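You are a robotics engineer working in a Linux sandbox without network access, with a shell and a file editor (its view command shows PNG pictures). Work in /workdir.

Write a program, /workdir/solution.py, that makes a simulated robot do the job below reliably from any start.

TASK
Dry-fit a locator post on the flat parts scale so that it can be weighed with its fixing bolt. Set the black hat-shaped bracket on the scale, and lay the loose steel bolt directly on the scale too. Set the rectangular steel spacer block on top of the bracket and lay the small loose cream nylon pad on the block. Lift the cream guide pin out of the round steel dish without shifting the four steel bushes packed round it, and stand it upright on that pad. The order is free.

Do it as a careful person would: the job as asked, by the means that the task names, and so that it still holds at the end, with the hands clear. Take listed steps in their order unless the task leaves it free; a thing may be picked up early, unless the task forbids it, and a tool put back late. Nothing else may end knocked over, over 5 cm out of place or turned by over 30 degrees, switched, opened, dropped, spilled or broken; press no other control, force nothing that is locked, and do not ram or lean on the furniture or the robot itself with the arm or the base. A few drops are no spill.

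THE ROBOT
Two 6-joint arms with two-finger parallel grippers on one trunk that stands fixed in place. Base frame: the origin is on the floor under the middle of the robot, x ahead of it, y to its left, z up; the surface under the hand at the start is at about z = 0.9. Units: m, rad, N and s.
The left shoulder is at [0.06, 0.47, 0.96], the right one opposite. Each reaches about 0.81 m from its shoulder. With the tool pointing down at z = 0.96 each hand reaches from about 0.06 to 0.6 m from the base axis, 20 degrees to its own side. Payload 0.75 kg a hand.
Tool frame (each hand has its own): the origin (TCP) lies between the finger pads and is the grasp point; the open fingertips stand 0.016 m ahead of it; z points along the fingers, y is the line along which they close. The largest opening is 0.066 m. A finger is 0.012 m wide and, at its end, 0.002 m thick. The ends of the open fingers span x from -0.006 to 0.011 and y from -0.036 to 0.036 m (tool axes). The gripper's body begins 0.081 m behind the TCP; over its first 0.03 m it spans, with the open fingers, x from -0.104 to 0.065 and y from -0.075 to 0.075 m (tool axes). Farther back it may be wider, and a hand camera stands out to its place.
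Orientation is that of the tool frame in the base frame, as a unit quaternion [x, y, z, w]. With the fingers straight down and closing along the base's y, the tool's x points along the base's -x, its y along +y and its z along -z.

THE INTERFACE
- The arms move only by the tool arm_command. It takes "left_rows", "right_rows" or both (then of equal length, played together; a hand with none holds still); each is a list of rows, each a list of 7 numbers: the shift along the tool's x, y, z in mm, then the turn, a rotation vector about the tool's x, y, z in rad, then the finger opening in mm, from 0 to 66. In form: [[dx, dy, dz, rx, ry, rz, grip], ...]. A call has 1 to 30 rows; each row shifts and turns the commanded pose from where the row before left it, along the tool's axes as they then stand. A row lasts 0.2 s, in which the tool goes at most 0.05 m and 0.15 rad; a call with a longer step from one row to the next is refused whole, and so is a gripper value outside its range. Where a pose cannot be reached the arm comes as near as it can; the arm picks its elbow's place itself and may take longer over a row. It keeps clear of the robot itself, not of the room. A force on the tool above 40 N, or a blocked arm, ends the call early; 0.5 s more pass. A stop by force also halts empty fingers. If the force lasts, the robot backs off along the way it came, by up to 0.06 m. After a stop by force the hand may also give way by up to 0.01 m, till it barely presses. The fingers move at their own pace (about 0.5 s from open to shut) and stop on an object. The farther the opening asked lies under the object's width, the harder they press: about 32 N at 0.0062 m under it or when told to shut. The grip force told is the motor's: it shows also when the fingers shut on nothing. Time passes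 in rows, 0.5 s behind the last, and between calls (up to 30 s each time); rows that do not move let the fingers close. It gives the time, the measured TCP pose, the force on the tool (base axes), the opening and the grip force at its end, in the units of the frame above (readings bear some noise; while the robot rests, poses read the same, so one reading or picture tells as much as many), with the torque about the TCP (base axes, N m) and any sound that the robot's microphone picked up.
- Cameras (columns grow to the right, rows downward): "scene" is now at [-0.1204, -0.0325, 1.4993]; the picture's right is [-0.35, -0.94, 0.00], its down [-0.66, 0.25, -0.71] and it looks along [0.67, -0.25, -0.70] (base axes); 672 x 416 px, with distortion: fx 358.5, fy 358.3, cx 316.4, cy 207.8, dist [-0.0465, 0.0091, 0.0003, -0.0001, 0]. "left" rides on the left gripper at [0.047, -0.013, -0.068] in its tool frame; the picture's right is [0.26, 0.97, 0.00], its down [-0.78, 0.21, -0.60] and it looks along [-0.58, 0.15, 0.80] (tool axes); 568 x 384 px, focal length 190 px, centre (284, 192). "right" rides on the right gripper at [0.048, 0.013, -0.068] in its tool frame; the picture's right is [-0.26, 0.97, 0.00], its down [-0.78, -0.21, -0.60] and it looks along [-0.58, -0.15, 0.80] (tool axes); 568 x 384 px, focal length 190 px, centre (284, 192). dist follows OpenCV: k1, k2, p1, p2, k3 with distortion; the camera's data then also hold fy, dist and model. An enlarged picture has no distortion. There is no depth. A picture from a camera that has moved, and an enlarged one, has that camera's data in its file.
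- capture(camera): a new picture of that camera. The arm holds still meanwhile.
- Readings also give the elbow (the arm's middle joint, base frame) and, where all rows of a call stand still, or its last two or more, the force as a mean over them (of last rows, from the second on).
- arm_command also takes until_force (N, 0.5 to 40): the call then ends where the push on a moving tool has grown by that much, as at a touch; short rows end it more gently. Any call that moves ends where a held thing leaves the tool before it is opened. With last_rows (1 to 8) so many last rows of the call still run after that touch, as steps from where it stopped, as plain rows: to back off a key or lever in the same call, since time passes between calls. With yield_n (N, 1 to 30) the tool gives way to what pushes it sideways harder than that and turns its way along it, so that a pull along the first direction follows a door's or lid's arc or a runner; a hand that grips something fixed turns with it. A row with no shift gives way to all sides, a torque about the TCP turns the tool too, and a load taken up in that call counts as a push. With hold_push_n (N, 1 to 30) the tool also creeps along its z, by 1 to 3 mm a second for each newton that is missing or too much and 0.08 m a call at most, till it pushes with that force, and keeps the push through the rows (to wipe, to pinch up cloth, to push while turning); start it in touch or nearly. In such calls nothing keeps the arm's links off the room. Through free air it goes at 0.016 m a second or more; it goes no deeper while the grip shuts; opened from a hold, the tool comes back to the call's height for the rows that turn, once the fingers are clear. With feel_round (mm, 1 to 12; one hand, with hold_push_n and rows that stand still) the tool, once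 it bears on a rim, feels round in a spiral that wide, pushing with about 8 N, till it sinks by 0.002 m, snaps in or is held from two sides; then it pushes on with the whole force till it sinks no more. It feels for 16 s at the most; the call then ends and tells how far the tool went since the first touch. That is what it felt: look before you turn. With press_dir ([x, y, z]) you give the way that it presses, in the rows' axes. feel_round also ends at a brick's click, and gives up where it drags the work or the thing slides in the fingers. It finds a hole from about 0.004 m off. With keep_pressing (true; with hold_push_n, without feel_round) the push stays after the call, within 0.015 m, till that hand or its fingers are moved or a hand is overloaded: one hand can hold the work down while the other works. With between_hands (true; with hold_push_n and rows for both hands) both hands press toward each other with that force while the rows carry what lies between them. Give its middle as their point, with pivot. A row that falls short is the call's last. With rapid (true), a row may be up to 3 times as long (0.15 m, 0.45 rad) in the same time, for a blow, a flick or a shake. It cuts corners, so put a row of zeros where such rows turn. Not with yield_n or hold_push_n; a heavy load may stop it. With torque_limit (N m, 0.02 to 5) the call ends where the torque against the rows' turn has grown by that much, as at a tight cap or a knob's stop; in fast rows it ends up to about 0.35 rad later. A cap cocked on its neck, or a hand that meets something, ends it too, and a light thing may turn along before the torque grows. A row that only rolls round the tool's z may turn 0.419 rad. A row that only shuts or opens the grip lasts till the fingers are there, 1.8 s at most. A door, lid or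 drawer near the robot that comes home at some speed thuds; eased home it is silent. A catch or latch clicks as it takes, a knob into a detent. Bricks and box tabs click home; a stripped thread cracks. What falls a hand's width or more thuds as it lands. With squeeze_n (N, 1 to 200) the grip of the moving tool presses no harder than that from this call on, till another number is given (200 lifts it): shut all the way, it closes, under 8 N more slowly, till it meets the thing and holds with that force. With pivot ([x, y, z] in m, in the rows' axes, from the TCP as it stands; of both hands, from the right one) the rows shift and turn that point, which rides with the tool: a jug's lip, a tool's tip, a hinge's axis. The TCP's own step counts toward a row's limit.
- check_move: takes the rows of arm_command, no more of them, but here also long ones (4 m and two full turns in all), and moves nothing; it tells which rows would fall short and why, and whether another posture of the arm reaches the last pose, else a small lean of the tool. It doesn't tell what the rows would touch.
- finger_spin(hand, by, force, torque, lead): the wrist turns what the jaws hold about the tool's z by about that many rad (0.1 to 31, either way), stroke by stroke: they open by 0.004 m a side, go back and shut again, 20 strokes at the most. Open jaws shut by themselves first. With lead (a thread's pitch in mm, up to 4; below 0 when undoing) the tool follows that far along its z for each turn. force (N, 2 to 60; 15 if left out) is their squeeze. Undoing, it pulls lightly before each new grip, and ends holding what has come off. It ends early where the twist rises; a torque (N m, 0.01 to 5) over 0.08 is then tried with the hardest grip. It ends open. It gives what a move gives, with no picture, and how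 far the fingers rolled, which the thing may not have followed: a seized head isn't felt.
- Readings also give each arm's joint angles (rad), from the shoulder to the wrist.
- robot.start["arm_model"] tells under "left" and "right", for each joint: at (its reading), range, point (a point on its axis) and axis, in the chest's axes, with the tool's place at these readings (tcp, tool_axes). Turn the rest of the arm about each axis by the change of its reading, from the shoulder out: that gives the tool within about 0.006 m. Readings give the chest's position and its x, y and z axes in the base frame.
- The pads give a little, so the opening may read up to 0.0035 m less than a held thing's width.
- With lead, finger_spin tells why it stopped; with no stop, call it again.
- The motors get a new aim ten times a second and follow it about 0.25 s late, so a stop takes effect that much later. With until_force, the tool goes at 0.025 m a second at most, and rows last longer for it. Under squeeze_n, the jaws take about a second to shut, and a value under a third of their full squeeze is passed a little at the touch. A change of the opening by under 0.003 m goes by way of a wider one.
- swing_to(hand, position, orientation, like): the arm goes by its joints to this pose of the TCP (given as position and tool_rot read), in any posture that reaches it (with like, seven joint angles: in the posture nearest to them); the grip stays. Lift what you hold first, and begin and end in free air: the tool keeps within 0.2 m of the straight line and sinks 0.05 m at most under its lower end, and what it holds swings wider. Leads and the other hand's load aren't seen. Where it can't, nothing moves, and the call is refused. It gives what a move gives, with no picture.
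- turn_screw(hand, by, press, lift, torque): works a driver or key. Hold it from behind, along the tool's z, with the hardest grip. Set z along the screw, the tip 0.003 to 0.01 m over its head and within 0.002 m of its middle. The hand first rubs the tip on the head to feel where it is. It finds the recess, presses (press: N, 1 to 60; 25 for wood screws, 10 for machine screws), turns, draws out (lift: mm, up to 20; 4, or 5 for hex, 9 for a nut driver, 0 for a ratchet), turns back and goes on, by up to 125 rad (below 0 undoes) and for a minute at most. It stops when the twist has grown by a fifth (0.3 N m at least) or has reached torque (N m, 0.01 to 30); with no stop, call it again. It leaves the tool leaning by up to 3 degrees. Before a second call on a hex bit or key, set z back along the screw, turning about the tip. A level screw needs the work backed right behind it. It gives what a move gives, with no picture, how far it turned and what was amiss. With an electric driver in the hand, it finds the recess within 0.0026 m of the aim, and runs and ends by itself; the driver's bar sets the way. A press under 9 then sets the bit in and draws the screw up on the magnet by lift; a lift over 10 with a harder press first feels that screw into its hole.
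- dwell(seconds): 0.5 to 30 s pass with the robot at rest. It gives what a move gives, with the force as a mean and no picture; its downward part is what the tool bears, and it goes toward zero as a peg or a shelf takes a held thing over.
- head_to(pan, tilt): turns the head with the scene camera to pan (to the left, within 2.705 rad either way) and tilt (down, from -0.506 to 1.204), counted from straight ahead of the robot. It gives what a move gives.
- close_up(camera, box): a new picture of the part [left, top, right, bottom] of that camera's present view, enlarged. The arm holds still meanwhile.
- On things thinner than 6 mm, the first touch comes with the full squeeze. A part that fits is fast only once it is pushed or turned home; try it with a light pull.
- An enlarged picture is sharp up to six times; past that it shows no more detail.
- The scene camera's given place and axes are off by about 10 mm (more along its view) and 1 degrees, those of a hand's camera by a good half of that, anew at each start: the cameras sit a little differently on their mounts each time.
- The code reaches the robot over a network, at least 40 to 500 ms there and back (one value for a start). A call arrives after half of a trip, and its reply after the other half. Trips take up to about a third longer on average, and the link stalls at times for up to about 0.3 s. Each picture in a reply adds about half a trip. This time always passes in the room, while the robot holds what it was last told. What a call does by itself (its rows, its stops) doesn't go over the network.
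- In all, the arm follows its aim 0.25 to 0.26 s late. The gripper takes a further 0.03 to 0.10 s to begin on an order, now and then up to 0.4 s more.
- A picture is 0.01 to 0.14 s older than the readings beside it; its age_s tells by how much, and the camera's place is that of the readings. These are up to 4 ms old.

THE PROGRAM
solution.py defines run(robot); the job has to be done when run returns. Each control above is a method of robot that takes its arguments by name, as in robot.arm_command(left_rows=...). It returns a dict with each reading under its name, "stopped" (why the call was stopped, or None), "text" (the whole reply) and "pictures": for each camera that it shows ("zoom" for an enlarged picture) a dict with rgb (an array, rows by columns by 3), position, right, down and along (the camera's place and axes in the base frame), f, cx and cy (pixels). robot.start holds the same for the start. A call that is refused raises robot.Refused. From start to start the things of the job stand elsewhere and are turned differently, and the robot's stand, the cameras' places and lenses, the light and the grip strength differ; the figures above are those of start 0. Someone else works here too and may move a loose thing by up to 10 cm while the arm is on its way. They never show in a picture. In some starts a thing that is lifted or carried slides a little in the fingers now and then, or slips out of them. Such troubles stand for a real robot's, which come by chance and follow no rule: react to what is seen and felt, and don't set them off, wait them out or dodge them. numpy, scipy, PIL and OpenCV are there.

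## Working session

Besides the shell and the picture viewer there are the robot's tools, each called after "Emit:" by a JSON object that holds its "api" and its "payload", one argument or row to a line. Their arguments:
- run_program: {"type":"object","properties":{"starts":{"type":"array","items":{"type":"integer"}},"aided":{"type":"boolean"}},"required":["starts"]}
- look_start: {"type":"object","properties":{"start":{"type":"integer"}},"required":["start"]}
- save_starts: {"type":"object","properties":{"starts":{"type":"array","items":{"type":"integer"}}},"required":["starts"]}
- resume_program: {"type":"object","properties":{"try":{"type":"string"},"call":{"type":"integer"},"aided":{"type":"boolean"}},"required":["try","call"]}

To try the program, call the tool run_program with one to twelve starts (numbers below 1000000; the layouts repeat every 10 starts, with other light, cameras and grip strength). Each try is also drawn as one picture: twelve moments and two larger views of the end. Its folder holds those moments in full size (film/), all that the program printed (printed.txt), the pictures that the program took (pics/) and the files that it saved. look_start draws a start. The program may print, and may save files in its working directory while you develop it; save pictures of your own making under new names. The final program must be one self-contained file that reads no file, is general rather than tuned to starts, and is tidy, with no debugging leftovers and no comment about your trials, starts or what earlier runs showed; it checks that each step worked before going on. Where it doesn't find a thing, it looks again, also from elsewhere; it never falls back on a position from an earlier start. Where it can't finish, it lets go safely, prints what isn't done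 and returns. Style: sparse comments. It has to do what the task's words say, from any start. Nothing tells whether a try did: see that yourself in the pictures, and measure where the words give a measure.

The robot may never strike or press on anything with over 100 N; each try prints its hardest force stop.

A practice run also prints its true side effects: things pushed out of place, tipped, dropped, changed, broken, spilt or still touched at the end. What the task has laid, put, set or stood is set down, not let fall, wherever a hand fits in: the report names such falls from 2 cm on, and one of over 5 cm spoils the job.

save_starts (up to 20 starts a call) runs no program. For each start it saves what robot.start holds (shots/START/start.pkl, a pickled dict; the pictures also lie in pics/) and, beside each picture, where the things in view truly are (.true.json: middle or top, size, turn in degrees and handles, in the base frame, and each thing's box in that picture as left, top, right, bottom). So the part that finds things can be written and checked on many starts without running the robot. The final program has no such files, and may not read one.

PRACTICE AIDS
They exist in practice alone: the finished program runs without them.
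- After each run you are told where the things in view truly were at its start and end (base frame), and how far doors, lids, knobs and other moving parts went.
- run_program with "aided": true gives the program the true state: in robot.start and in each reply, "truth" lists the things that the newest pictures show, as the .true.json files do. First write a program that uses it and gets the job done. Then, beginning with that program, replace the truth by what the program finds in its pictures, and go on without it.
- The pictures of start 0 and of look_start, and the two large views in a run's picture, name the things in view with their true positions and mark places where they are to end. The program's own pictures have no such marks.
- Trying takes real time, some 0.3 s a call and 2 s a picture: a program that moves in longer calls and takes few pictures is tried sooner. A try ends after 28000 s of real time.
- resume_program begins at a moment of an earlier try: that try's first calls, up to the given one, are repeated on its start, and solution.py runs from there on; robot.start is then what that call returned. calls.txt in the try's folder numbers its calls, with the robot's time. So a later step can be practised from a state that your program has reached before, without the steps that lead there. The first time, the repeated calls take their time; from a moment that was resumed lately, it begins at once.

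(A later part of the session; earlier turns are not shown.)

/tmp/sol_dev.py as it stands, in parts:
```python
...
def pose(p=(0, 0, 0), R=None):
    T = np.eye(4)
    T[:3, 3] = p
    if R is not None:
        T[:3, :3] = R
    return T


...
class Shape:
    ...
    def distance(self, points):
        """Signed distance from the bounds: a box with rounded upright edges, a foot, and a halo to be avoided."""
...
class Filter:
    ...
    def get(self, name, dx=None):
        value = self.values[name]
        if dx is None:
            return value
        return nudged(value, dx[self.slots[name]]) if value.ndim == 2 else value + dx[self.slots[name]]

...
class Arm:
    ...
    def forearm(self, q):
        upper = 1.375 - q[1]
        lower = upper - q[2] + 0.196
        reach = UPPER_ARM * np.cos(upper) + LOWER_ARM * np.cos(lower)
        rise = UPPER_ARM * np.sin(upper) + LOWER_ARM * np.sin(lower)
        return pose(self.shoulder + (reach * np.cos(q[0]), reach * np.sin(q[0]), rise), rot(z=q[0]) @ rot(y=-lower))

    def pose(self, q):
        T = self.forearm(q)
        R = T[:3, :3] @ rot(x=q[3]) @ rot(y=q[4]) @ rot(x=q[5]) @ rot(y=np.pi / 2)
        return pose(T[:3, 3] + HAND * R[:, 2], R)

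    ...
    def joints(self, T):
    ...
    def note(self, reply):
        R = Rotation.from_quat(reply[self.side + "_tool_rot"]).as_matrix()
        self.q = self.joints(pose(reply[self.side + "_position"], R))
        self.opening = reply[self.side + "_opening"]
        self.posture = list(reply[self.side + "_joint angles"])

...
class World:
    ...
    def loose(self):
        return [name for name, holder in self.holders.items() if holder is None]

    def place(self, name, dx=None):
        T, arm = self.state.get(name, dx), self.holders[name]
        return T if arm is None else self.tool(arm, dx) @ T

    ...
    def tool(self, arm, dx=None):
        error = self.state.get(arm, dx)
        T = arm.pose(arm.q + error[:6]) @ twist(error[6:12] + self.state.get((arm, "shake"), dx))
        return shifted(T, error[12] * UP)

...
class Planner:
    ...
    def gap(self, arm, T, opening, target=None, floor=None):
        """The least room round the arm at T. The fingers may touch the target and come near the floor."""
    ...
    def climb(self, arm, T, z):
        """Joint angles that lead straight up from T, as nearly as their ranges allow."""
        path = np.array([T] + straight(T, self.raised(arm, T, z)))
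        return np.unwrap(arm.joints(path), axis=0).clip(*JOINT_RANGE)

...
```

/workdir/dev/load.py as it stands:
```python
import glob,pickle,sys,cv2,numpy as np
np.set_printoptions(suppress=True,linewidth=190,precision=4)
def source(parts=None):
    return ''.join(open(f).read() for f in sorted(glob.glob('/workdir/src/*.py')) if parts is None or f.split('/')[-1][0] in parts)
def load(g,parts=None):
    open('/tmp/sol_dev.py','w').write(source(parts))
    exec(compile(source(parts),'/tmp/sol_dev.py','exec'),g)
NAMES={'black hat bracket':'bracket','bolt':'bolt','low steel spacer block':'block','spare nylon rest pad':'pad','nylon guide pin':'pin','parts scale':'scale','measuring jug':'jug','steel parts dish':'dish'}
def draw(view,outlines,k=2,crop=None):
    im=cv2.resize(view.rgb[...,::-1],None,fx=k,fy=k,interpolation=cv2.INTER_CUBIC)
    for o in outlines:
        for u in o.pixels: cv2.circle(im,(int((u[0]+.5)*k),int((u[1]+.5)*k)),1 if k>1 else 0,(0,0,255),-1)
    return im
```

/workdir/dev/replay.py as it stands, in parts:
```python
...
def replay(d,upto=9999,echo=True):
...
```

```bash
cd /workdir && ls runs/022_start86 runs/022_start86/film; sed -n 112,140p runs/022_start86/calls.txt | cut -c1-260; cat dev/replay.py; cat dev/hooks.py
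```

```text
runs/022_start86:
calls.txt
film
film.png
lag.pkl
log.pkl
pics
printed.txt
solution.py
trace.txt

runs/022_start86/film:
00_0s.png
01_21s.png
02_36s.png
03_55s.png
04_74s.png
05_118s.png
06_134s.png
07_164s.png
08_200s.png
09_239s.png
10_269s.png
11_311s.png
112 258.2 s arm_command
113 260.6 s arm_command
114 262.8 s arm_command
115 262.9 s capture
116 265.6 s arm_command
117 268.8 s arm_command
118 268.9 s capture
119 276.4 s arm_command
120 277.4 s arm_command
121 277.5 s capture
122 281.5 s arm_command
123 281.5 s capture
124 284.8 s arm_command
125 284.8 s capture
126 286.2 s arm_command
127 290.2 s arm_command
128 290.5 s capture
129 295.8 s arm_command
130 297.6 s arm_command
131 298.5 s swing_to
132 299.4 s arm_command
133 301.4 s arm_command
134 307.6 s arm_command
135 308.8 s arm_command
136 310.4 s arm_command
137 311.2 s swing_to
"""python3 dev/replay.py RUN_DIR [upto] : replays logged replies through the present source; draws fits into /tmp/fit"""
import sys,pickle,cv2,os,glob,shutil
sys.path.insert(0,'/workdir/dev')
from load import source
class End(BaseException): pass
class Replay:
    class Refused(Exception): pass
    def __init__(s,log,upto): s.log=log; s.start=log[0][2]; s.i=0; s.upto=upto
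    def __getattr__(s,name):
        def f(**k):
            s.i+=1
            if s.i>=min(len(s.log),s.upto+1): raise End
            n,kk,r=s.log[s.i]
            if n!=name: print('DIVERGED',s.i,n,name); raise End
            if isinstance(r,str): raise s.Refused(r)
            return dict(r,pictures={c:dict(p,rgb=cv2.imdecode(p['rgb'],1)) for c,p in r['pictures'].items()})
        return f
def replay(d,upto=9999,echo=True):
    g={}; src=source()+open('/workdir/dev/hooks.py').read(); open('/tmp/sol_dev.py','w').write(src); exec(compile(src,'/tmp/sol_dev.py','exec'),g)
    shutil.rmtree('/tmp/fit',ignore_errors=True); os.makedirs('/tmp/fit')
    g['_G'].update(replay=True,draw='/tmp/fit',echo=echo)
    J=g['Job'].__init__
    def init(s,r): g['job']=s; J(s,r)
    g['Job'].__init__=init
    try: g['run'](Replay(pickle.load(open(d+'/log.pkl','rb')),upto))
    except End: pass
    return g
if __name__=='__main__': replay(sys.argv[1],int(sys.argv[2]) if len(sys.argv)>2 else 9999)


# ======== DEV HOOKS (not part of the final program)
import pickle as _pk, time as _time, traceback as _tb, os as _os, sys as _sys
np.set_printoptions(suppress=True, linewidth=200, precision=1)
_NAMES={'black hat bracket':'bracket','bolt':'bolt','low steel spacer block':'block','spare nylon rest pad':'pad','nylon guide pin':'pin','parts scale':'scale'}
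class _Log:
    def __init__(s, robot):
        s._r=robot; s.start=robot.start; s.Refused=robot.Refused; s.log=[('start',{},robot.start)]; s.truth={}; s.last=robot.start
    def __getattr__(s, name):
        def f(**k):
            t0=_time.time()
            try: r=getattr(s._r,name)(**k); _G['rt'][name]=_G['rt'].get(name,0)+_time.time()-t0
            except s.Refused as e:
                s.log.append((name,k,str(e))); raise
            rr=dict(r)
            rr['pictures']={c:dict(p,rgb=cv2.imencode('.png',p['rgb'],[cv2.IMWRITE_PNG_COMPRESSION,1])[1]) for c,p in r.get('pictures',{}).items()}
            s.log.append((name,k,rr))
            if 'left_position' in r: s.last=r
            for t in r.get('truth',[]) or []:
                if t['name'] in _NAMES: s.truth[_NAMES[t['name']]]=(t,len(s.log))
            return r
        return f
_G={'rt':{},'n':0,'draw':False,'out':[]}
def _say(*a):
    _G['out'].append(f"[{len(_G['log'].log)-1}] "+' '.join(str(x) for x in a))
    if _G.get('echo'): _sys.stdout.write(_G['out'][-1]+'\n')
_fit0=Fit.__init__
def _fit(self,*a,**k):
    _fit0(self,*a,**k); _G['fit']=self
Fit.__init__=_fit
def _dump(view):
    if not _G['draw']: return
    im=view.rgb[...,::-1].copy()
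    im=cv2.resize(im,None,fx=2,fy=2,interpolation=cv2.INTER_CUBIC)
    for o in _G['fit'].outlines:
        for u in o.pixels: cv2.circle(im,(int((u[0]+.5)*2),int((u[1]+.5)*2)),1,(0,0,255),-1)
    cv2.imwrite(f"{_G['draw']}/{len(_G['log'].log)-1:03d}.jpg",im)
_obs=World.observe
def _observe(self,view,*a,**k):
    pre={n:self.place(n) for n in self.holders}; pt=self.tool(view.arm) if view.arm else None
    r=_obs(self,view,*a,**k); s=''
    for n,v in list(r.items()):
        if v!=v: continue
        s+=f' {n} {v:.2f}'
        t=_G['log'].truth.get(n)
        if t and t[1]==len(_G['log'].log) and n in self.holders and n!='scale': s+=str(1000*(self.place(n)[:3,3]-t[0]['centre']))
        if self.holders.get(n) is not None:
            d=inv(pt)@pre[n]; e=self.state.get(n); s+=f' inhand{1000*(e[:3,3]-d[:3,3])}{np.degrees(rotvec(e[:3,:3]@d[:3,:3].T))}'
    if view.arm: T=self.tool(view.arm); s+=f' | tool moved {1000*(T[:3,3]-pt[:3,3])}{np.degrees(rotvec(T[:3,:3]@pt[:3,:3].T))}'
    _say('see',view.arm.side if view.arm else 'head',s)
    if r: _dump(view)
    return r
World.observe=_observe
_fe=World.fit_eye
def _fit_eye(self,view):
    r=_fe(self,view); _say('eye',r,_G['fit'].agreement*100,_G['fit'].shift*1000); _dump(view); return r
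World.fit_eye=_fit_eye
_dr=Arm.drive
def _drive(self,path,pace,free=True):
    q0=self.q; b0=self.bias.copy()
    try: _dr(self,path,pace,free)
    finally:
        d=self.pose(self.q)[:3,3]-self.pose(path[-1])[:3,3]
        _say('drive',self.side,f'{1000*norm(self.pose(q0)[:3,3]-self.pose(path[-1])[:3,3]):.0f}mm miss',1000*d,'q',1000*(self.q-path[-1]),'F',np.array(_G['log'].last[self.side+'_ft_force']))
        if self.aim is not None: _G.setdefault('lag',[]).append((self.side,q0,np.array(path),self.aim,self.q,pace,free,b0,self.load))
Arm.drive=_drive
_fi=Arm.fingers
def _fingers(self,*a,**k):
    try: _fi(self,*a,**k)
    finally: _say('fingers',a,self.opening,_G['log'].last[self.side+'_finger_force'])
Arm.fingers=_fingers
_pl=Planner.placing
def _placing(self,arm,name,support,grasps):
    r=_pl(self,arm,name,support,grasps)
    if r:
        T=self.world.place(name)@r[1].hold; S=self.seat(support)@r[2]@r[1].hold
        f=lambda T:f"{1000*T[:3,3]} pitch {np.degrees(np.arctan2(-T[2,0],-T[2,2])):.0f} yaw {np.degrees(heading(T[:,1])-np.pi/2):.0f}"
        _say('plan',name,arm.side,f'cost {r[0]:.1f} ({r[1].cost:.1f}) w {r[1].width}',f(T),'->',f(S))
    return r
Planner.placing=_placing
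_tr=Trouble.__init__
def _trouble(self,*a):
    _tr(self,*a); _say('TROUBLE',*a)
Trouble.__init__=_trouble
_run=run
def run(robot):
    log=_G['log']=_Log(robot); t0=_time.time()
    try: _run(log)
    except Exception: print(_tb.format_exc()[-1500:])
    finally:
        if not _G.get('replay'):
            _pk.dump(log.log,open('log.pkl','wb')); _pk.dump(_G.get('lag',[]),open('lag.pkl','wb')); open('trace.txt','w').write('\n'.join(_G['out'])+'\n')
        print('calls',len(log.log),'real',round(_time.time()-t0),{k:round(v) for k,v in _G['rt'].items() if v>5},[l for l in _G['out'] if 'TROUBLE' in l])
```

```bash
cd /workdir && cat src/f_*.py; cat runs/022_start86/printed.txt | head -30
```

```text
# ---------------------------------------------------------------- finding things

PARTS = ("bracket", "bolt", "block", "pad", "pin")
SEARCH_ORDER = ("scale", "dish", "pin", *POSTS, "bracket", "pad", "block", "bolt")
QUARTER, HALF, FULL = np.pi / 2, np.pi, 2 * np.pi
# The ways a thing can rest, the usual one first, each with the turn after which it looks the same.
SLAB_RESTS = [(rot(), HALF), (rot(x=QUARTER), HALF), (rot(y=QUARTER), HALF),
              (rot(x=0.4), FULL), (rot(y=0.4), FULL), (rot(x=0.75), FULL), (rot(y=0.75), FULL)]
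RESTS = dict(scale=[(rot(), FULL)], dish=[(rot(), QUARTER)], bolt=[(rot(), FULL)], **dict.fromkeys(POSTS, [(rot(), 0)]),
             bracket=[(rot(), HALF), (rot(x=QUARTER), FULL), (rot(x=HALF), HALF)], block=SLAB_RESTS, pad=SLAB_RESTS,
             pin=[(rot(), 0), (rot(y=QUARTER), FULL), (rot(y=1.2), FULL), (rot(y=1.9), FULL)])
TILES = ((0.5, -0.18), (0.49, 0.14), (0.49, -0.45))
WIDE, CLOSE = 0.42, 0.15
STRAY = 0.2


def leaning(R):
    return abs(R[2, :3]).max() < 0.99


class Search:
    """Finds things in the pictures and enters them into the world."""

    def __init__(self, world):
        self.world = world
        self.doubted = collections.defaultdict(list)

    def missing(self):
        return [name for name in SEARCH_ORDER if name not in self.world and name not in POSTS]

    def complete(self):
        """Seek the things and the obstacles that are not yet known, from where the head stands."""
        world = self.world
        tiles = [world.head_view((x, y, BENCH), WIDE) for x, y in TILES]
        for view in tiles:
            world.observe(view)
        for name in SEARCH_ORDER if POSTS[0] not in world else self.missing():
            if name not in world:
                self.find(name, tiles)
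        if "jug" not in world and "scale" in world:
            for view in tiles:
                world.observe(view)
            self.jug(tiles[2])

    def haunts(self, name):
        """The places near which a thing may have come to rest in any way."""
        world = self.world
        return world.lost_at[name] + [world.place(home)[:3, 3] for home in ["dish"] * (name == "pin") if home in world]

    def vacant(self, floor, support, near, leans):
        """Tells for points whether a thing could lie there, near one of the places; leans is its reach, or 0."""
        world = self.world
        neighbours = [name for name in world.loose()
                      if name != "jug" and world.top(name) > floor + 0.005 > world.bottom(name)]

        def aside(name, points):
            return SHAPES[name].distance(apply(inv(world.place(name)), points) * (1, 1, 0))

        def test(points):
            gap = np.min([np.ones(len(points))] + [aside(name, points) for name in neighbours], 0)
            free = ((points[:, :2] > WORKSPACE[0]) & (points[:, :2] < WORKSPACE[1])).all(1)
            free &= (gap > -0.015) & (gap < leans) if leans else gap > 0.003
            if near:
                free &= np.any([norm(points[:, :2] - place[:2]) < STRAY for place in near], 0)
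            return free & (aside(support, points) < (0.02 if leans else 0.003)) if support else free

        return test

    def overlaps(self, name, view):
        """Tells for a pose of the thing what shares of its outline run along other things' and lie behind them."""
        world, back = self.world, inv(self.world.camera(view))
        others = [(SHAPES[other], back @ world.place(other), 0.0) for other in world.loose() if other != name]
        taken = KDTree(np.vstack([(-99, -99)] + [Outline(view, shape, T).pixels for shape, T, _ in others]))

        def shares(T):
            own, shown = (Outline(view, SHAPES[name], back @ T, screens) for screens in ((), others))
            borrowed = taken.query(own.pixels)[0] < 1.5 + 0.002 * own.zoom
            return np.array([borrowed @ own.lengths, own.length - shown.length]) / max(own.length, 1)

        return shares

    def hits(self, name, views, rests, supports, near):
        world, shape, found = self.world, SHAPES[name], []
        step = min(0.17, 0.009 / norm(shape.half))
        for view in views:
            overlaps = self.overlaps(name, view)
            for support, (R, period) in itertools.product(supports, rests):
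                floor = world.top(support) if support else BENCH
                turns = [rot(z=a) @ R for a in np.arange(0, period + 1e-6, step)]
                vacant = self.vacant(floor, support, near, leaning(R) * shape.half.max())
                hits = sweep(view, world.camera(view), shape, turns, floor, vacant)
                found += [(score * (1 - overlaps(T) @ (1, 0.5)), view, T) for score, T in hits]
        distinct = []
        for _, view, T in sorted(found, key=lambda hit: -hit[0]):
            if not any(norm(T[:3, 3] - U[:3, 3]) < 0.004 and T[2, :3] @ U[2, :3] > 0.99 for _, U in distinct):
                distinct.append((view, T))
        return distinct

    def guesses(self, name, views, around):
        """Views, poses at which they may show the thing and how loosely, the likeliest first."""
        world, flat, haunts = self.world, lying_flat(0.005, 0.1), self.haunts(name)
        if name == "pin" and "dish" in world:
            T = shifted(world.place("dish"), (PIN_SEAT + SHAPES["pin"].half[2] - SHAPES["dish"].half[2]) * UP)
            view = min(views, key=lambda view: view.off_centre(apply(inv(world.camera(view)), T[:3, 3])))
            yield view, T, (0.002, 0.002, 0.0005, 0.003, 0.003, 0)
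        # A standing pin looks like the bench's fixed posts, so it is not sought far and wide.
        for some in (views[:1], views[1:]) * (name != "pin"):
            for view, T in self.hits(name, some, RESTS[name][:1], [None], around)[:3]:
                yield view, T, flat
        if name in PARTS and haunts:
            supports = [None] + [other for other in world.loose() if other in ("scale", "dish", "bracket", *SLABS)]
            hits = self.hits(name, views, RESTS[name], supports, around or haunts)[:6]
            yield from ((view, T, flat) for view, T in hits if not leaning(T))
            yield from ((view, T, anyhow(0.012, 0.2)) for view, T in hits)

    def find(self, name, views, around=()):
        world = self.world
        before, best = world.state, (SURE, None)
        for tried, (view, T, sigma) in enumerate(self.guesses(name, views, around)):
            # Some things look much the same end for end.
            for turn in (0, HALF) if name in ("bolt", "scale") else (0,):
                world.state = before.copy()
                world.suppose(name, view, T @ pose(R=rot(z=turn)), sigma)
                # A thing that is free to tilt fits stray edges more easily.
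                agreement = self.confirm(name, view) - 0.2 * sigma[3]
                if agreement > best[0]:
                    best = (agreement, world.state)
            world.state = before
            del world.holders[name]
            if best[0] > max(CLEAR - 0.01 * tried, SURE):
                break
        if best[1]:
            world.state, world.holders[name] = best[1], None

    def confirm(self, name, view):
        world = self.world
        if not world.observe(view, [name], 0.35)[name] >= 0.35:
            return 0.0
        if view.arm is None and name in PARTS:
            view = world.head_view(world.place(name)[:3, 3], CLOSE)
            # The wide view's fit may hang on a shadow's edge.
            world.loosen(name, lying_flat(0.003, 0.15))
            world.observe(view, [name], 0.35)
        world.loosen(name, lying_flat(0.001, 0.02))
        agreement, T = world.observe(view, [name])[name], world.place(name)
        doubts = sum(norm(place - T[:3, 3]) < 0.02 for place in self.doubted[name])
        return agreement - 0.1 * doubts - (self.overlaps(name, view)(T) - (0.25, 0.45)).clip(0).sum()

    def doubt(self, name):
        """Forget the thing, and ask for better evidence before finding it at the same place again."""
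        self.doubted[name].append(self.world.place(name)[:3, 3])
        self.world.forget(name)

    def verify(self, name):
        """Forget the thing unless the head sees it at or near its place."""
        world = self.world
        view = world.head_view(world.place(name)[:3, 3], max(CLOSE, 2 * norm(SHAPES[name].half)))
        if world.track(view, [name])[name] < SEEN:
            world.forget(name)

    def jug(self, view):
        world = self.world

        def wanted(points):
            return norm(points[:, :2] - world.place("scale")[:2, 3]) > 0.25

        score, T = tinted_spot(view, world.camera(view), SHAPES["jug"], wanted)
        if score > 0.009:
            world.suppose("jug", view, T, np.zeros(6))


injected drop
the bracket has shifted
the right arm stopped: stopped in row 17 (right hand): the force on the tool passed its limit at 40 N (the readings are from after the stop); the commanded pose is now the measured one
the right arm stopped: stopped in row 7 (right hand): the force on the tool passed its limit at 40 N (the readings are from after the stop); the commanded pose is now the measured one
the right hand finds no clear way
the right hand finds no clear way
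the right hand finds no clear way
the right hand finds no clear way
the right hand finds no clear way
the right hand finds no clear way
the right hand finds no clear way
the right hand finds no clear way
the right hand finds no clear way
the right hand finds no clear way
the right hand finds no clear way
the right hand finds no clear way
the right hand finds no clear way
the right hand finds no clear way
not done: the pad is not on the block
not done: the pin is not on the pad
calls 138 real 670 {'swing_to': 6, 'capture': 39, 'close_up': 53, 'arm_command': 276} ['[31] TROUBLE injected drop', '[55] TROUBLE the bracket has shifted', '[129] TROUBLE the right arm stopped: stopped in row 17 (right hand): the force on the tool passed its limit at 40 N (the readings are from after the stop); the commanded pose is now the measured one', '[130] TROUBLE the right arm stopped: stopped in row 5 (right hand): the force on the tool passed its limit at 40 N (the readings are from after the stop); the commanded pose is now the measured one', '[133] TROUBLE the right arm stopped: stopped in row 7 (right hand): the force on the tool passed its limit at 40 N (the readings are from after the stop); the commanded pose is now the measured one', "[134] TROUBLE the right arm stopped: stopped in row 28 (right hand): the force on the tool changed by as much as was asked; the commanded pose now lies on the row's line, as far along as the tool got", '[137] TROUBLE the right hand finds no clear way', '[137] TROUBLE the right hand finds no clear way', '[137] TROUBLE the right hand finds no clear way', '[137] TROUBLE the right hand finds no clear way', '[137] TROUBLE the right hand finds no clear way', '[137] TROUBLE the right hand finds no clear way', '[137] TROUBLE the right hand finds no clear way',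 '[137] TROUBLE the right hand finds no clear way', '[137] TROUBLE the right hand finds no clear way', '[137] TROUBLE the right hand finds no clear way', '[137] TROUBLE the right hand finds no clear way', '[137] TROUBLE the right hand finds no clear way', '[137] TROUBLE the right hand finds no clear way', '[137] TROUBLE the right hand finds no clear way', '[137] TROUBLE the right hand finds no clear way']
```

```bash
cd /workdir && grep -n "^\[1[1-3][0-9]\]" runs/022_start86/trace.txt | grep -v "no clear" | cut -c1-230 | tail -32; python3 - <<'E'
import pickle,numpy as np
np.set_printoptions(suppress=True,precision=3,linewidth=200)
L=pickle.load(open('runs/022_start86/log.pkl','rb'))
for i in range(118,138):
    n,k,r=L[i]
    if 'right_position' in r:
        print(i,n,len(k.get('right_rows',[])),np.array(r['right_position']),np.array(r['right_joint angles']),np.array(r['right_ft_force']),np.array(r['right_ft_torque']))
E
```

```text
166:[110] drive right 19mm miss [-0.2  0.  -4.6] q [ 0.2  6.2  3.2 -0.1 -2.7  4.7] F [ 3.7  5.1 -1.7]
167:[111] see right  scale 0.95 dish 0.95 block 0.82[2.7 7.9 1.5] inhand[ 0.   0.2 -1.2][-0.5 -1.9 -0.2] bolt 0.78[ 4.9  7.  -0.4] bracket 0.86[4.3 6.9 0.2] | tool moved [ 0.1 -0.1 -0.2][-0.  0. -0.]
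168:[112] drive right 4mm miss [-1.3 -0.6  1.2] q [ 0.5 -3.8  1.6  2.8  5.3 -1.6] F [ 8.1 10.7  2. ]
169:[113] drive right 9mm miss [-0.1  0.4  3.1] q [ 0.4 -5.7  0.7 -0.1 -1.8 -4.5] F [3.6 5.4 1.2]
170:[114] drive right 4mm miss [2.2 0.  3.6] q [  0.8  -3.7  -0.4 -13.8  -5.8  -1.3] F [ 8.5 11.6  3. ]
171:[115] see right  scale 0.86 dish 0.95 block 0.91[3.5 8.  1.3] inhand[ 0.1 -0.   1. ][0.  2.4 0.2] bolt 0.77[ 4.9  7.  -0.5] bracket 0.90[4.4 7.  0.2] | tool moved [-0.   0.1 -0.2][ 0. -0. -0.]
172:[116] fingers (0.061399999999999996,) 0.0614 0.0
173:[117] drive right 55mm miss [ 0.5 -0.4 -3.1] q [ -0.9  -0.9  12.1  -2.  -11.    1.1] F [ 8.2 12.1  2.4]
174:[118] see right  scale 0.83 dish 0.93 pin 0.62[ 2.5  8.6 -0. ] post 0.73 block 0.91[4.4 7.1 0.3] bolt 0.85[ 4.8  7.  -0.5] bracket 0.85[4.4 6.9 0.1] | tool moved [-0.1  0.2  0.4][ 0. -0.  0.]
175:[118] plan pad right cost 4.7 (4.7) w 0.06 [ 710.8 -224.1  917. ] pitch 46 yaw 3 -> [481.3 -53.  973.4] pitch 46 yaw 1
176:[119] drive right 275mm miss [ 0.4 -0.9 -0.7] q [-1.5 -0.9  5.2 -2.6 -6.2 -0.5] F [-13.   -6.5  -6.8]
177:[120] fingers (0.066,) 0.0661 0.2
178:[121] see right  post 0.83 pad 0.96[ 6.1 10.4 -0.1] | tool moved [-0.4  1.4  1.1][ 0.1  0.2 -0.2]
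179:[122] drive right 54mm miss [ 1.2 -0.4  2.3] q [ -1.2   2.3 -11.7   3.3   7.9  -5.5] F [-1.  -1.3 -1.4]
180:[123] see right  post 0.77 pad 0.94[ 6.5 10.   0.1] | tool moved [ 0.1 -0.2  0.3][-0.1  0.1 -0. ]
181:[124] drive right 24mm miss [0.4 0.2 1.5] q [ 0.9 -2.1  1.7 -6.6 -3.7  6.5] F [10.2  4.6 -0.8]
182:[125] see right  post 0.80 pad 0.93[ 6.6 10.   0.5] | tool moved [-0.1 -0.1 -0. ][-0.1  0.1  0. ]
183:[126] fingers (0.0,) 0.0589 30.1
184:[127] drive right 40mm miss [-1.2 -0.3 -5.2] q [-0.2  3.5  5.5  3.6  1.7 -1.4] F [ 9.9  4.6 -0.7]
185:[128] see right  post 0.87 pad 0.93[ 6.2  9.5 -0.2] inhand[ 0.3 -0.  -0.2][-0.2 -0.6 -0. ] | tool moved [0.2 0.  0. ][-0. -0.  0.]
186:[128] plan pad right cost 0.0 (0.0) w 0.0589 [ 708.2 -224.8  952.9] pitch 46 yaw 3 -> [487.9 -59.6 974.5] pitch 45 yaw -269
187:[129] TROUBLE the right arm stopped: stopped in row 17 (right hand): the force on the tool passed its limit at 40 N (the readings are from after the stop); the commanded pose is now the measured one
188:[129] drive right 285mm miss [ 219.1 -171.7  -18.8] q [ -122.4   278.3  -463.1 -1090.1  -161.2  1797.5] F [14.2  6.8  5.4]
189:[130] TROUBLE the right arm stopped: stopped in row 5 (right hand): the force on the tool passed its limit at 40 N (the readings are from after the stop); the commanded pose is now the measured one
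190:[132] fingers (0.0,) 0.0589 29.8
191:[133] TROUBLE the right arm stopped: stopped in row 7 (right hand): the force on the tool passed its limit at 40 N (the readings are from after the stop); the commanded pose is now the measured one
192:[133] drive right 41mm miss [  7.3   4.9 -38.2] q [  0.4  36.   55.9  -3.2 -78.5  28.4] F [2.8 1.2 1.4]
193:[134] TROUBLE the right arm stopped: stopped in row 28 (right hand): the force on the tool changed by as much as was asked; the commanded pose now lies on the row's line, as far along as the tool got
194:[135] fingers (0.0809,) 0.0661 0.0
119 arm_command 25 [ 0.685 -0.24   0.985] [ 0.438  0.7    0.     0.948 -0.405  0.819  0.639] [-13.   -6.5  -6.8] [ 0.18 -0.31  0.14]
120 arm_command 2 [ 0.685 -0.241  0.987] [ 0.438  0.7    0.     0.937 -0.403  0.831  0.635] [-15.3  -8.4  -6.1] [ 0.1  -0.38  0.17]
122 arm_command 14 [ 0.703 -0.24   0.938] [ 0.428  0.798  0.     0.925 -0.435  0.742  0.674] [-1.  -1.3 -1.4] [ 0.16 -0.3   0.15]
124 arm_command 12 [ 0.71  -0.239  0.916] [ 0.422  0.845  0.     0.911 -0.45   0.703  0.693] [10.2  4.6 -0.8] [ 0.17 -0.22  0.14]
126 arm_command 2 [ 0.709 -0.24   0.916] [ 0.424  0.846  0.     0.909 -0.45   0.709  0.693] [-11.2  -5.1  -0.5] [ 0.16 -0.37  0.15]
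127 arm_command 17 [ 0.708 -0.239  0.951] [ 0.424  0.824  0.     0.829 -0.396  0.813  0.621] [ 9.9  4.6 -0.7] [-0.26  0.32 -0.16]
129 arm_command 30 [ 0.705 -0.238  0.979] [ 0.424  0.838  0.     0.693 -0.335  0.96   0.574] [14.2  6.8  5.4] [-0.09  0.42 -0.07]
130 arm_command 5 [ 0.7   -0.234  0.996] [ 0.428  0.88   0.     0.539 -0.288  1.103  0.562] [-3.2 -1.  -3.7] [ 0.53 -0.51  0.01]
131 swing_to 0 [ 0.699 -0.233  0.982] [ 0.429  0.892  0.     0.55  -0.288  1.105  0.579] [9.3 5.4 6.2] [-0.05  0.27 -0.33]
132 arm_command 2 [ 0.699 -0.233  0.981] [ 0.429  0.892  0.     0.555 -0.291  1.098  0.574] [12.3  5.8  5.7] [-0.05  0.44 -0.11]
133 arm_command 18 [ 0.697 -0.232  0.983] [ 0.429  0.894  0.     0.543 -0.278  1.117  0.565] [2.8 1.2 1.4] [-0.12  0.39 -0.04]
134 arm_command 30 [ 0.712 -0.228  0.917] [ 0.429  0.878  0.     0.843 -0.394  0.74   0.698] [ 5.4  0.6 -0.8] [ 0.12 -0.3   0.12]
135 arm_command 2 [ 0.711 -0.228  0.915] [ 0.429  0.878  0.     0.841 -0.386  0.745  0.695] [-4.7 -1.9 -2.4] [ 0.12 -0.35  0.12]
136 arm_command 5 [ 0.709 -0.229  0.932] [ 0.429  0.881  0.     0.763 -0.347  0.846  0.637] [-0.3  0.4 -7.6] [ 0.09 -0.37  0.12]
137 swing_to 0 [ 0.708 -0.229  0.928] [ 0.429  0.888  0.     0.763 -0.346  0.848  0.637] [1.4 0.9 4.6] [ 0.   -0.15  0.05]
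```

```bash
cd /workdir && cat > dev/t24.py <<'E'
import pickle,numpy as np,glob,sys
np.set_printoptions(suppress=True,precision=2,linewidth=200)
for d in sorted(glob.glob('runs/0*/lag.pkl')):
    lag=pickle.load(open(d,'rb'))
    if not lag: continue
    m=[(min(p[2][:,2].min(),p[1][2]),p[0],i) for i,p in enumerate(lag)]
    mm=min(m)
    if mm[0]<1.0:
        p=lag[mm[2]]
        print(d.split('/')[1],mm[1],'min q3 %.2f'%mm[0],'from %.2f to %.2f'%(p[1][2],p[2][-1,2]),'n',len(p[2]),'load',p[8], 'others',np.array(sorted(x[0] for x in m)[1:6]))
E
python3 dev/t24.py
```

```text
Traceback (most recent call last):
  File "/workdir/dev/t24.py", line 10, in <module>
    print(d.split('/')[1],mm[1],'min q3 %.2f'%mm[0],'from %.2f to %.2f'%(p[1][2],p[2][-1,2]),'n',len(p[2]),'load',p[8], 'others',np.array(sorted(x[0] for x in m)[1:6]))
                                                                                                                  ~^^^
IndexError: tuple index out of range
```

```bash
cd /workdir && cat > dev/t25.py <<'E'
import sys,pickle,numpy as np
sys.path.insert(0,'dev')
import replay
g=replay.replay('runs/022_start86',137,echo=False)
job=g['job'];w=job.world;pl=job.planner;arm=w.arms[0]
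np.set_printoptions(suppress=True,precision=3,linewidth=200)
for n in w.holders: print(n,w.holders[n] and 'held',w.place(n)[:3,3])
print(w.tool(arm),arm.q,arm.opening)
goal=g['pose'](g['PARKED']['right'],g['tool_axes'](0,0.2))
start=w.tool(arm)
up=pl.climb(arm,start,1.2)
for q in up:
    T=arm.pose(q)
    fingers=g['apply'](T,g['fingers_cloud'](arm.opening)); palm=g['apply'](T,g['PALM_CLOUD']); fore=g['apply'](arm.forearm(q),g['FOREARM_CLOUD'])
    s=''
    for n in w.loose():
        d=[g['SHAPES'][n].distance(g['apply'](g['inv'](w.place(n)),c)).min() for c in (fingers,palm,fore)]
        if min(d)<0.03: s+=f' {n} {np.array(d)}'
    print(T[:3,3],q,round(pl.gap(arm,T,arm.opening),4),s)
pickle.dump(0,open('/tmp/x','wb'))
E
time python3 dev/t25.py 2>&1 | tail -50 | cut -c1-200
```

```text
the right arm did not get where it was sent
DIVERGED 30 arm_command swing_to
calls 30 real 25 {} ['[28] TROUBLE the right arm did not get where it was sent']
scale None [ 0.517 -0.086  0.909]
dish None [0.524 0.114 0.922]
pin None [0.525 0.115 0.969]
post None [ 0.666 -0.329  0.98 ]
other post None [0.656 0.452 0.98 ]
bracket held [ 0.5   -0.137  0.966]
pad None [ 0.719 -0.228  0.907]
block None [ 0.353 -0.188  0.908]
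bolt None [ 0.407 -0.372  0.909]
jug None [ 0.46  -0.598  0.973]
[[-0.79  -0.525  0.316  0.496]
 [-0.488  0.851  0.195 -0.139]
 [-0.371 -0.    -0.929  0.98 ]
 [ 0.     0.     0.     1.   ]] [ 0.662  0.424  1.289 -0.052  1.092  0.195] 0.043
[ 0.496 -0.139  0.98 ] [ 0.665  0.423  1.292 -0.048  1.049  0.128] 0.0368 
[ 0.494 -0.14   0.992] [ 0.665  0.407  1.279 -0.047  1.078  0.126] 0.0484 
[ 0.492 -0.142  1.003] [ 0.665  0.392  1.264 -0.047  1.109  0.124] 0.06 
[ 0.49  -0.144  1.015] [ 0.665  0.378  1.246 -0.046  1.139  0.123] 0.0715 
[ 0.487 -0.146  1.027] [ 0.665  0.366  1.227 -0.045  1.171  0.121] 0.0831 
[ 0.485 -0.148  1.038] [ 0.665  0.355  1.206 -0.045  1.204  0.12 ] 0.0946 
[ 0.483 -0.149  1.05 ] [ 0.665  0.345  1.182 -0.044  1.237  0.118] 0.1062 
[ 0.481 -0.151  1.061] [ 0.665  0.336  1.157 -0.044  1.271  0.116] 0.1178 
[ 0.478 -0.153  1.073] [ 0.665  0.329  1.129 -0.043  1.306  0.115] 0.1293 
[ 0.476 -0.155  1.084] [ 0.665  0.324  1.098 -0.043  1.342  0.113] 0.1409 
[ 0.474 -0.156  1.096] [ 0.665  0.32   1.065 -0.042  1.379  0.112] 0.1525 
[ 0.472 -0.158  1.107] [ 0.665  0.318  1.028 -0.042  1.418  0.11 ] 0.164 
[ 0.469 -0.16   1.119] [ 0.665  0.318  0.988 -0.042  1.457  0.108] 0.1756 
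[ 0.467 -0.162  1.131] [ 0.665  0.321  0.945 -0.042  1.499  0.107] 0.1872 
[ 0.465 -0.163  1.142] [ 0.665  0.326  0.896 -0.042  1.542  0.105] 0.1987 
[ 0.463 -0.165  1.154] [ 0.665  0.334  0.842 -0.042  1.588  0.103] 0.2103 
[ 0.46  -0.167  1.165] [ 0.665  0.346  0.781 -0.042  1.637  0.101] 0.2219 
[ 0.458 -0.169  1.177] [ 0.665  0.362  0.711 -0.042  1.69   0.099] 0.2278 
[ 0.456 -0.17   1.188] [ 0.665  0.386  0.627 -0.042  1.75   0.096] 0.2329 
[ 0.454 -0.172  1.2  ] [ 0.665  0.423  0.519 -0.043  1.822  0.093] 0.2385 
real	0m25.902s
user	0m38.349s
sys	0m0.512s
```

```bash
cd /workdir && sed -i "s/,'load',p\[8\]//" dev/t24.py && python3 dev/t24.py | cut -c1-150; cat > dev/t25.py <<'E'
import sys,pickle,numpy as np
sys.path.insert(0,'dev')
import replay
g=replay.replay('runs/022_start86',27,echo=False)
job=g['job'];w=job.world;pl=job.planner;arm=w.arms[0]
np.set_printoptions(suppress=True,precision=3,linewidth=200)
L=pickle.load(open('runs/022_start86/log.pkl','rb'))
arm.note(L[137][2])
for n in ('bracket','pad','block','bolt'): w.holders.pop(n)
print(w.tool(arm)[:3,3],arm.q,arm.opening)
goal=g['pose'](g['PARKED']['right'],g['tool_axes'](0,0.2))
start=w.tool(arm)
print(pl.gap(arm,start,arm.opening))
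up=pl.climb(arm,start,1.2); down=pl.climb(arm,goal,1.2)[::-1]
for q in (*up[::2],*np.linspace(up[-1],down[0],10)):
    T=arm.pose(q)
    fingers=g['apply'](T,g['fingers_cloud'](arm.opening)); palm=g['apply'](T,g['PALM_CLOUD']); fore=g['apply'](arm.forearm(q),g['FOREARM_CLOUD'])
    s=''
    for n in w.loose():
        d=[g['SHAPES'][n].distance(g['apply'](g['inv'](w.place(n)),c)).min() for c in (fingers,palm,fore)]
        if min(d)<0.03: s+=f' {n} {np.array(d)}'
    print(T[:3,3],q,round(pl.gap(arm,T,arm.opening),4),s)
E
python3 dev/t25.py 2>&1 | tail -30 | cut -c1-200
```

```text
008_start0 left min q3 0.45 from 0.86 to 1.52 n 41 others [0.51 0.52 0.72 0.74 0.82]
010_start2 right min q3 0.26 from 0.26 to 2.03 n 52 others [0.51 0.52 0.71 0.8  0.9 ]
010_start4 right min q3 0.50 from 1.23 to 1.60 n 70 others [0.52 0.57 0.57 0.67 0.94]
011_start1 left min q3 0.48 from 1.62 to 0.75 n 81 others [0.49 0.49 0.49 0.49 0.5 ]
011_start2 left min q3 0.35 from 0.80 to 1.58 n 59 others [0.47 0.8  0.81 0.83 0.85]
011_start3 left min q3 0.44 from 0.86 to 1.58 n 66 others [0.45 0.46 0.47 0.47 0.52]
011_start6 left min q3 0.39 from 0.84 to 1.59 n 63 others [0.39 0.41 0.48 0.52 0.7 ]
012_start11 right min q3 0.47 from 1.30 to 1.66 n 76 others [0.47 0.47 0.48 0.49 0.49]
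012_start12 left min q3 0.44 from 1.06 to 1.59 n 61 others [0.48 0.79 0.86 0.9  1.02]
012_start5 left min q3 0.48 from 0.93 to 1.59 n 63 others [0.49 0.49 0.51 0.52 0.56]
012_start7 left min q3 0.41 from 1.24 to 0.57 n 28 others [0.48 0.48 0.48 0.5  0.59]
012_start8 right min q3 0.46 from 1.14 to 1.67 n 72 others [0.48 0.5  0.52 0.52 0.54]
012_start9 left min q3 0.43 from 1.01 to 1.59 n 62 others [0.45 0.48 0.49 0.57 0.65]
013_start20 left min q3 0.47 from 0.95 to 1.60 n 61 others [0.51 0.51 0.51 0.52 0.52]
013_start21 right min q3 0.50 from 1.55 to 0.97 n 66 others [0.5  0.51 0.51 0.51 0.51]
013_start22 left min q3 0.40 from 1.01 to 1.57 n 62 others [0.5  0.81 0.88 0.92 0.96]
013_start23 left min q3 0.46 from 0.89 to 1.60 n 64 others [0.52 0.52 0.53 0.54 0.78]
013_start24 left min q3 0.47 from 0.96 to 1.60 n 62 others [0.5  0.53 0.64 0.67 0.88]
013_start25 left min q3 0.46 from 0.94 to 1.58 n 63 others [0.47 0.49 0.5  0.51 0.52]
013_start26 right min q3 0.46 from 1.33 to 1.66 n 84 others [0.46 0.46 0.46 0.52 0.72]
013_start27 left min q3 0.35 from 1.26 to 0.56 n 29 others [0.39 0.49 0.49 0.5  0.55]
013_start28 left min q3 0.47 from 0.98 to 1.60 n 65 others [0.51 0.52 0.53 0.53 0.64]
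013_start29 left min q3 0.45 from 1.03 to 1.60 n 63 others [0.49 0.51 0.52 0.59 0.68]
014_start30 right min q3 0.48 from 1.15 to 1.66 n 70 others [0.49 0.5  0.5  0.5  0.5 ]
014_start32 left min q3 0.43 from 1.12 to 1.60 n 63 others [0.43 0.81 0.81 0.87 0.89]
014_start33 right min q3 0.48 from 1.47 to 1.66 n 82 others [0.49 0.5  0.5  0.52 0.54]
014_start34 left min q3 0.44 from 0.95 to 1.59 n 58 others [0.46 0.46 0.46 0.47 0.47]
014_start35 left min q3 0.46 from 1.06 to 1.59 n 57 others [0.46 0.47 0.48 0.48 0.52]
014_start37 left min q3 0.41 from 1.25 to 0.58 n 28 others [0.47 0.48 0.48 0.49 0.59]
014_start38 right min q3 0.47 from 1.19 to 1.67 n 71 others [0.48 0.49 0.5  0.52 0.54]
014_start39 right min q3 0.42 from 0.94 to 1.65 n 71 others [0.45 0.46 0.49 0.5  0.59]
015_start30 left min q3 0.36 from 0.36 to 1.61 n 63 others [0.46 0.46 0.47 0.47 0.48]
015_start33 right min q3 0.48 from 1.36 to 1.66 n 81 others [0.49 0.5  0.5  0.51 0.52]
015_start34 left min q3 0.44 from 0.94 to 1.59 n 58 others [0.48 0.5  0.5  0.51 0.51]
015_start36 left min q3 0.46 from 0.73 to 0.46 n 14 others [0.47 0.48 0.49 0.49 0.52]
016_start40 right min q3 0.46 from 1.03 to 1.66 n 71 others [0.52 0.52 0.55 0.55 0.86]
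016_start41 right min q3 0.51 from 1.55 to 0.89 n 66 others [0.51 0.51 0.52 0.52 0.53]
016_start42 right min q3 0.43 from 1.20 to 1.65 n 79 others [0.44 0.46 0.48 0.48 0.79]
016_start43 right min q3 0.42 from 1.13 to 1.64 n 82 others [0.45 0.46 0.48 0.52 0.53]
016_start44 right min q3 0.50 from 1.20 to 1.66 n 72 others [0.52 0.56 0.63 0.69 0.91]
016_start45 left min q3 0.48 from 0.75 to 0.48 n 14 others [0.48 0.49 0.5  0.52 0.82]
016_start46 left min q3 0.49 from 0.94 to 1.62 n 69 others [0.49 0.51 0.52 0.55 0.59]
016_start47 left min q3 0.41 from 1.25 to 0.58 n 28 others [0.49 0.52 0.6  0.68 0.93]
016_start48 right min q3 0.49 from 1.09 to 1.67 n 81 others [0.51 0.52 0.52 0.55 0.56]
016_start49 right min q3 0.46 from 0.88 to 1.66 n 71 others [0.47 0.51 0.51 0.54 0.57]
016_start50 left min q3 0.45 from 0.94 to 1.60 n 63 others [0.49 0.5  0.51 0.55 0.61]
016_start51 right min q3 0.47 from 0.47 to 1.27 n 39 others [0.48 0.48 0.48 0.5  0.51]
018_start60 right min q3 0.46 from 1.38 to 1.66 n 72 others [0.5  0.5  0.5  0.51 0.51]
020_start71 left min q3 0.49 from 1.04 to 1.60 n 60 others [0.5  0.5  0.51 0.51 0.51]
021_start71 right min q3 0.49 from 1.20 to 1.66 n 77 others [0.5  0.5  0.5  0.53 0.65]
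022_start80 right min q3 0.49 from 1.67 to 1.25 n 67 others [0.49 0.49 0.5  0.51 0.51]
022_start82 left min q3 0.41 from 1.05 to 1.58 n 61 others [0.45 0.79 0.87 0.9  0.94]
022_start83 left min q3 0.49 from 1.60 to 0.73 n 65 others [0.49 0.49 0.5  0.5  0.5 ]
022_start84 right min q3 0.48 from 1.02 to 1.66 n 81 others [0.48 0.48 0.48 0.49 0.49]
022_start85 left min q3 0.46 from 0.46 to 1.36 n 43 others [0.48 0.48 0.5  0.5  0.52]
022_start86 right min q3 0.48 from 1.19 to 1.67 n 71 others [0.66 0.83 0.89 0.91 0.94]
022_start87 left min q3 0.40 from 1.23 to 0.55 n 28 others [0.42 0.48 0.5  0.5  0.58]
022_start88 left min q3 0.51 from 1.04 to 1.60 n 63 others [0.52 0.52 0.52 0.52 0.53]
022_start89 left min q3 0.45 from 1.06 to 1.60 n 64 others [0.49 0.51 0.58 0.58 0.65]
calls 28 real 23 {} []
[ 0.712 -0.223  0.931] [ 0.43   0.885  0.769 -0.348  0.844  0.64 ] 0.0661
0.007038115834215729
[ 0.712 -0.223  0.931] [ 0.434  0.882  0.783 -0.353  0.792  0.583] 0.007  post [0.018 0.007 0.076]
[ 0.704 -0.226  0.952] [ 0.434  0.82   0.827 -0.347  0.809  0.574] 0.0033  post [0.014 0.003 0.078]
[ 0.695 -0.23   0.974] [ 0.434  0.765  0.858 -0.339  0.832  0.563] 0.0004  post [0.01  0.    0.083]
[ 0.687 -0.234  0.995] [ 0.434  0.714  0.879 -0.331  0.86   0.55 ] 0.0068  post [0.007 0.007 0.094]
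[ 0.679 -0.238  1.017] [ 0.434  0.667  0.89  -0.321  0.894  0.535] 0.0062  post [0.006 0.02  0.109]
[ 0.671 -0.241  1.038] [ 0.434  0.626  0.892 -0.312  0.932  0.52 ] 0.0129  post [0.013 0.039 0.126]
[ 0.663 -0.245  1.06 ] [ 0.434  0.588  0.884 -0.302  0.975  0.503] 0.0196  post [0.02  0.06  0.145]
[ 0.655 -0.249  1.081] [ 0.434  0.556  0.867 -0.293  1.022  0.486] 0.0259  post [0.026 0.081 0.165]
[ 0.647 -0.253  1.103] [ 0.434  0.529  0.84  -0.284  1.074  0.468] 0.0362 
[ 0.639 -0.256  1.125] [ 0.434  0.508  0.801 -0.276  1.131  0.45 ] 0.0537 
[ 0.631 -0.26   1.146] [ 0.434  0.495  0.749 -0.268  1.194  0.43 ] 0.074 
[ 0.623 -0.264  1.168] [ 0.434  0.49   0.68  -0.261  1.266  0.41 ] 0.0953 
[ 0.614 -0.268  1.189] [ 0.434  0.5    0.584 -0.255  1.349  0.387] 0.1172 
[ 0.61  -0.269  1.2  ] [ 0.434  0.513  0.519 -0.253  1.399  0.374] 0.1283 
[ 0.584 -0.321  1.216] [ 0.356  0.382  0.646 -0.218  1.46   0.306] 0.1529 
[ 0.55  -0.368  1.229] [ 0.279  0.252  0.773 -0.184  1.521  0.238] 0.1776 
[ 0.509 -0.409  1.238] [ 0.201  0.121  0.899 -0.15   1.583  0.17 ] 0.1845 
[ 0.463 -0.443  1.242] [ 0.123 -0.01   1.026 -0.115  1.644  0.102] 0.1827 
[ 0.414 -0.47   1.243] [ 0.046 -0.14   1.153 -0.081  1.705  0.034] 0.1828 
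[ 0.362 -0.489  1.238] [-0.032 -0.271  1.28  -0.047  1.767 -0.035] 0.1787 
[ 0.31 -0.5   1.23] [-0.109 -0.401  1.406 -0.013  1.828 -0.103] 0.1769 
[ 0.259 -0.503  1.217] [-0.187 -0.532  1.533  0.022  1.889 -0.171] 0.1818 
[ 0.21 -0.5   1.2 ] [-0.265 -0.662  1.66   0.056  1.951 -0.239] 0.1963 
```

```bash
cd /workdir && cat > dev/t26.py <<'E'
import sys,pickle,numpy as np
sys.path.insert(0,'dev')
from load import source
g={}; exec(source(),g)
np.set_printoptions(suppress=True,precision=3,linewidth=200)
L=pickle.load(open('runs/022_start86/log.pkl','rb'))
class R: start=L[0][2]
arm=g['Arm'](R,'right')
lag=pickle.load(open('runs/022_start86/lag.pkl','rb'))
print(L[129][2]['text'][:700])
print(L[133][2]['text'][:500])
aim=[l for l in lag if l[0]=='right'][-1][3]
T=arm.pose(aim); print('aim',T[:3,3],aim)
for i,r in enumerate(L[129][1]['right_rows'][:22]):
    T=T@g['twist'](np.r_[np.array(r[:3])/1000,r[3:6]]); print(i+1,T[:3,3],arm.joints(T))
arm.note(L[131][2]); T=g['pose'](L[131][1]['position'],g['Rotation'].from_quat(L[131][1]['orientation']).as_matrix())
print('lift',T[:3,3],arm.joints(T))
for i,r in enumerate(L[133][1]['right_rows'][:9]):
    T=T@g['twist'](np.r_[np.array(r[:3])/1000,r[3:6]]); print(i+1,T[:3,3],arm.joints(T))
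E
python3 dev/t26.py
```

```text
t: 295.8
left_position: [0.2505, 0.4398, 1.1978]
left_tool_rot: [0.0, 0.995, 0.001, 0.095]
left_ft_force: [0.1, -0.3, -0.9]
left_ft_torque: [-0.02, 0.0, 0.01]
left_opening: 0.0661
left_finger_force: 0.1
left_joint angles: [0.197, -0.548, 0.0, 1.607, -0.04, 1.897, 0.18]
left_elbow: [-0.0431, 0.491, 1.247]
right_position: [0.7048, -0.238, 0.979]
right_tool_rot: [0.025, 0.935, 0.011, 0.353]
right_ft_force: [14.2, 6.8, 5.4]
right_ft_torque: [-0.09, 0.42, -0.07]
right_opening: 0.0589
right_finger_force: 30.1
right_joint angles: [0.424, 0.838, 0.0, 0.693, -0.335, 0.96, 0.574]
right_elbow: [0.2989, -0.3621, 1.117]
right joints allow a turn about the tool's z of: [2.443, -3.491]
chest position: [-0.
t: 301.4
left_position: [0.2505, 0.4398, 1.1978]
left_tool_rot: [0.0, 0.995, 0.001, 0.095]
left_ft_force: [0.2, -0.1, -1.1]
left_ft_torque: [-0.02, 0.02, 0.0]
left_opening: 0.0661
left_finger_force: 0.1
left_joint angles: [0.197, -0.548, 0.0, 1.607, -0.04, 1.897, 0.18]
left_elbow: [-0.0431, 0.491, 1.247]
right_position: [0.6972, -0.2324, 0.9827]
right_tool_rot: [0.044, 0.947, 0.017, 0.318]
right_ft_force: [2.8, 1.2, 1.4]
right_ft_torque: [-0.12, 0.39, -0.04]
right_opening: 0.0589
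right_finger_fo
aim [ 0.71  -0.239  0.981] [ 0.425  0.79   0.813 -0.401  0.817  0.621]
1 [ 0.709 -0.239  0.987] [ 0.425  0.782  0.809 -0.4    0.821  0.62 ]
2 [ 0.709 -0.239  0.994] [ 0.425  0.774  0.806 -0.399  0.826  0.62 ]
3 [ 0.709 -0.239  0.998] [ 0.425  0.771  0.798 -0.396  0.835  0.615]
4 [ 0.709 -0.239  1.001] [ 0.425  0.77   0.789 -0.392  0.844  0.61 ]
5 [ 0.708 -0.239  1.004] [ 0.425  0.769  0.78  -0.388  0.854  0.604]
6 [ 0.708 -0.239  1.008] [ 0.425  0.768  0.769 -0.384  0.865  0.598]
7 [ 0.708 -0.239  1.012] [ 0.425  0.767  0.758 -0.38   0.876  0.591]
8 [ 0.707 -0.24   1.016] [ 0.425  0.766  0.745 -0.375  0.888  0.585]
9 [ 0.707 -0.24   1.02 ] [ 0.425  0.766  0.731 -0.371  0.901  0.578]
10 [ 0.707 -0.24   1.025] [ 0.425  0.766  0.716 -0.366  0.915  0.571]
11 [ 0.706 -0.24   1.03 ] [ 0.425  0.766  0.7   -0.361  0.93   0.563]
12 [ 0.707 -0.239  1.022] [ 0.425  0.779  0.698 -0.36   0.932  0.562]
13 [ 0.708 -0.239  1.011] [ 0.425  0.794  0.698 -0.36   0.932  0.562]
14 [ 0.708 -0.239  1.001] [ 0.425  0.81   0.696 -0.36   0.934  0.561]
15 [ 0.708 -0.239  1.007] [ 0.425  0.812  0.671 -0.354  0.955  0.551]
16 [ 0.708 -0.239  1.013] [ 0.425  0.816  0.644 -0.347  0.978  0.541]
17 [ 0.708 -0.239  1.02 ] [ 0.425  0.82   0.613 -0.341  1.002  0.53 ]
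18 [ 0.706 -0.239  1.029] [ 0.426  0.813  0.599 -0.337  1.016  0.523]
19 [ 0.704 -0.239  1.042] [ 0.427  0.788  0.607 -0.337  1.016  0.523]
20 [ 0.7   -0.236  1.045] [ 0.43   0.776  0.617 -0.322  1.019  0.499]
21 [ 0.697 -0.232  1.043] [ 0.432  0.77   0.627 -0.299  1.022  0.463]
22 [ 0.693 -0.227  1.041] [ 0.435  0.764  0.638 -0.276  1.026  0.426]
lift [ 0.7   -0.234  0.996] [ 0.429  0.88   0.537 -0.292  1.105  0.566]
1 [ 0.7   -0.234  1.002] [ 0.429  0.869  0.541 -0.291  1.102  0.567]
2 [ 0.699 -0.234  1.009] [ 0.429  0.856  0.546 -0.29   1.1    0.568]
3 [ 0.698 -0.234  1.017] [ 0.429  0.842  0.551 -0.288  1.097  0.57 ]
4 [ 0.697 -0.234  1.026] [ 0.429  0.826  0.556 -0.287  1.095  0.571]
5 [ 0.696 -0.235  1.029] [ 0.429  0.822  0.551 -0.286  1.103  0.568]
6 [ 0.695 -0.235  1.033] [ 0.429  0.818  0.547 -0.284  1.112  0.564]
7 [ 0.694 -0.236  1.037] [ 0.429  0.813  0.54  -0.282  1.123  0.561]
8 [ 0.692 -0.236  1.042] [ 0.429  0.809  0.533 -0.281  1.134  0.557]
9 [ 0.691 -0.237  1.046] [ 0.429  0.805  0.525 -0.279  1.145  0.553]
```

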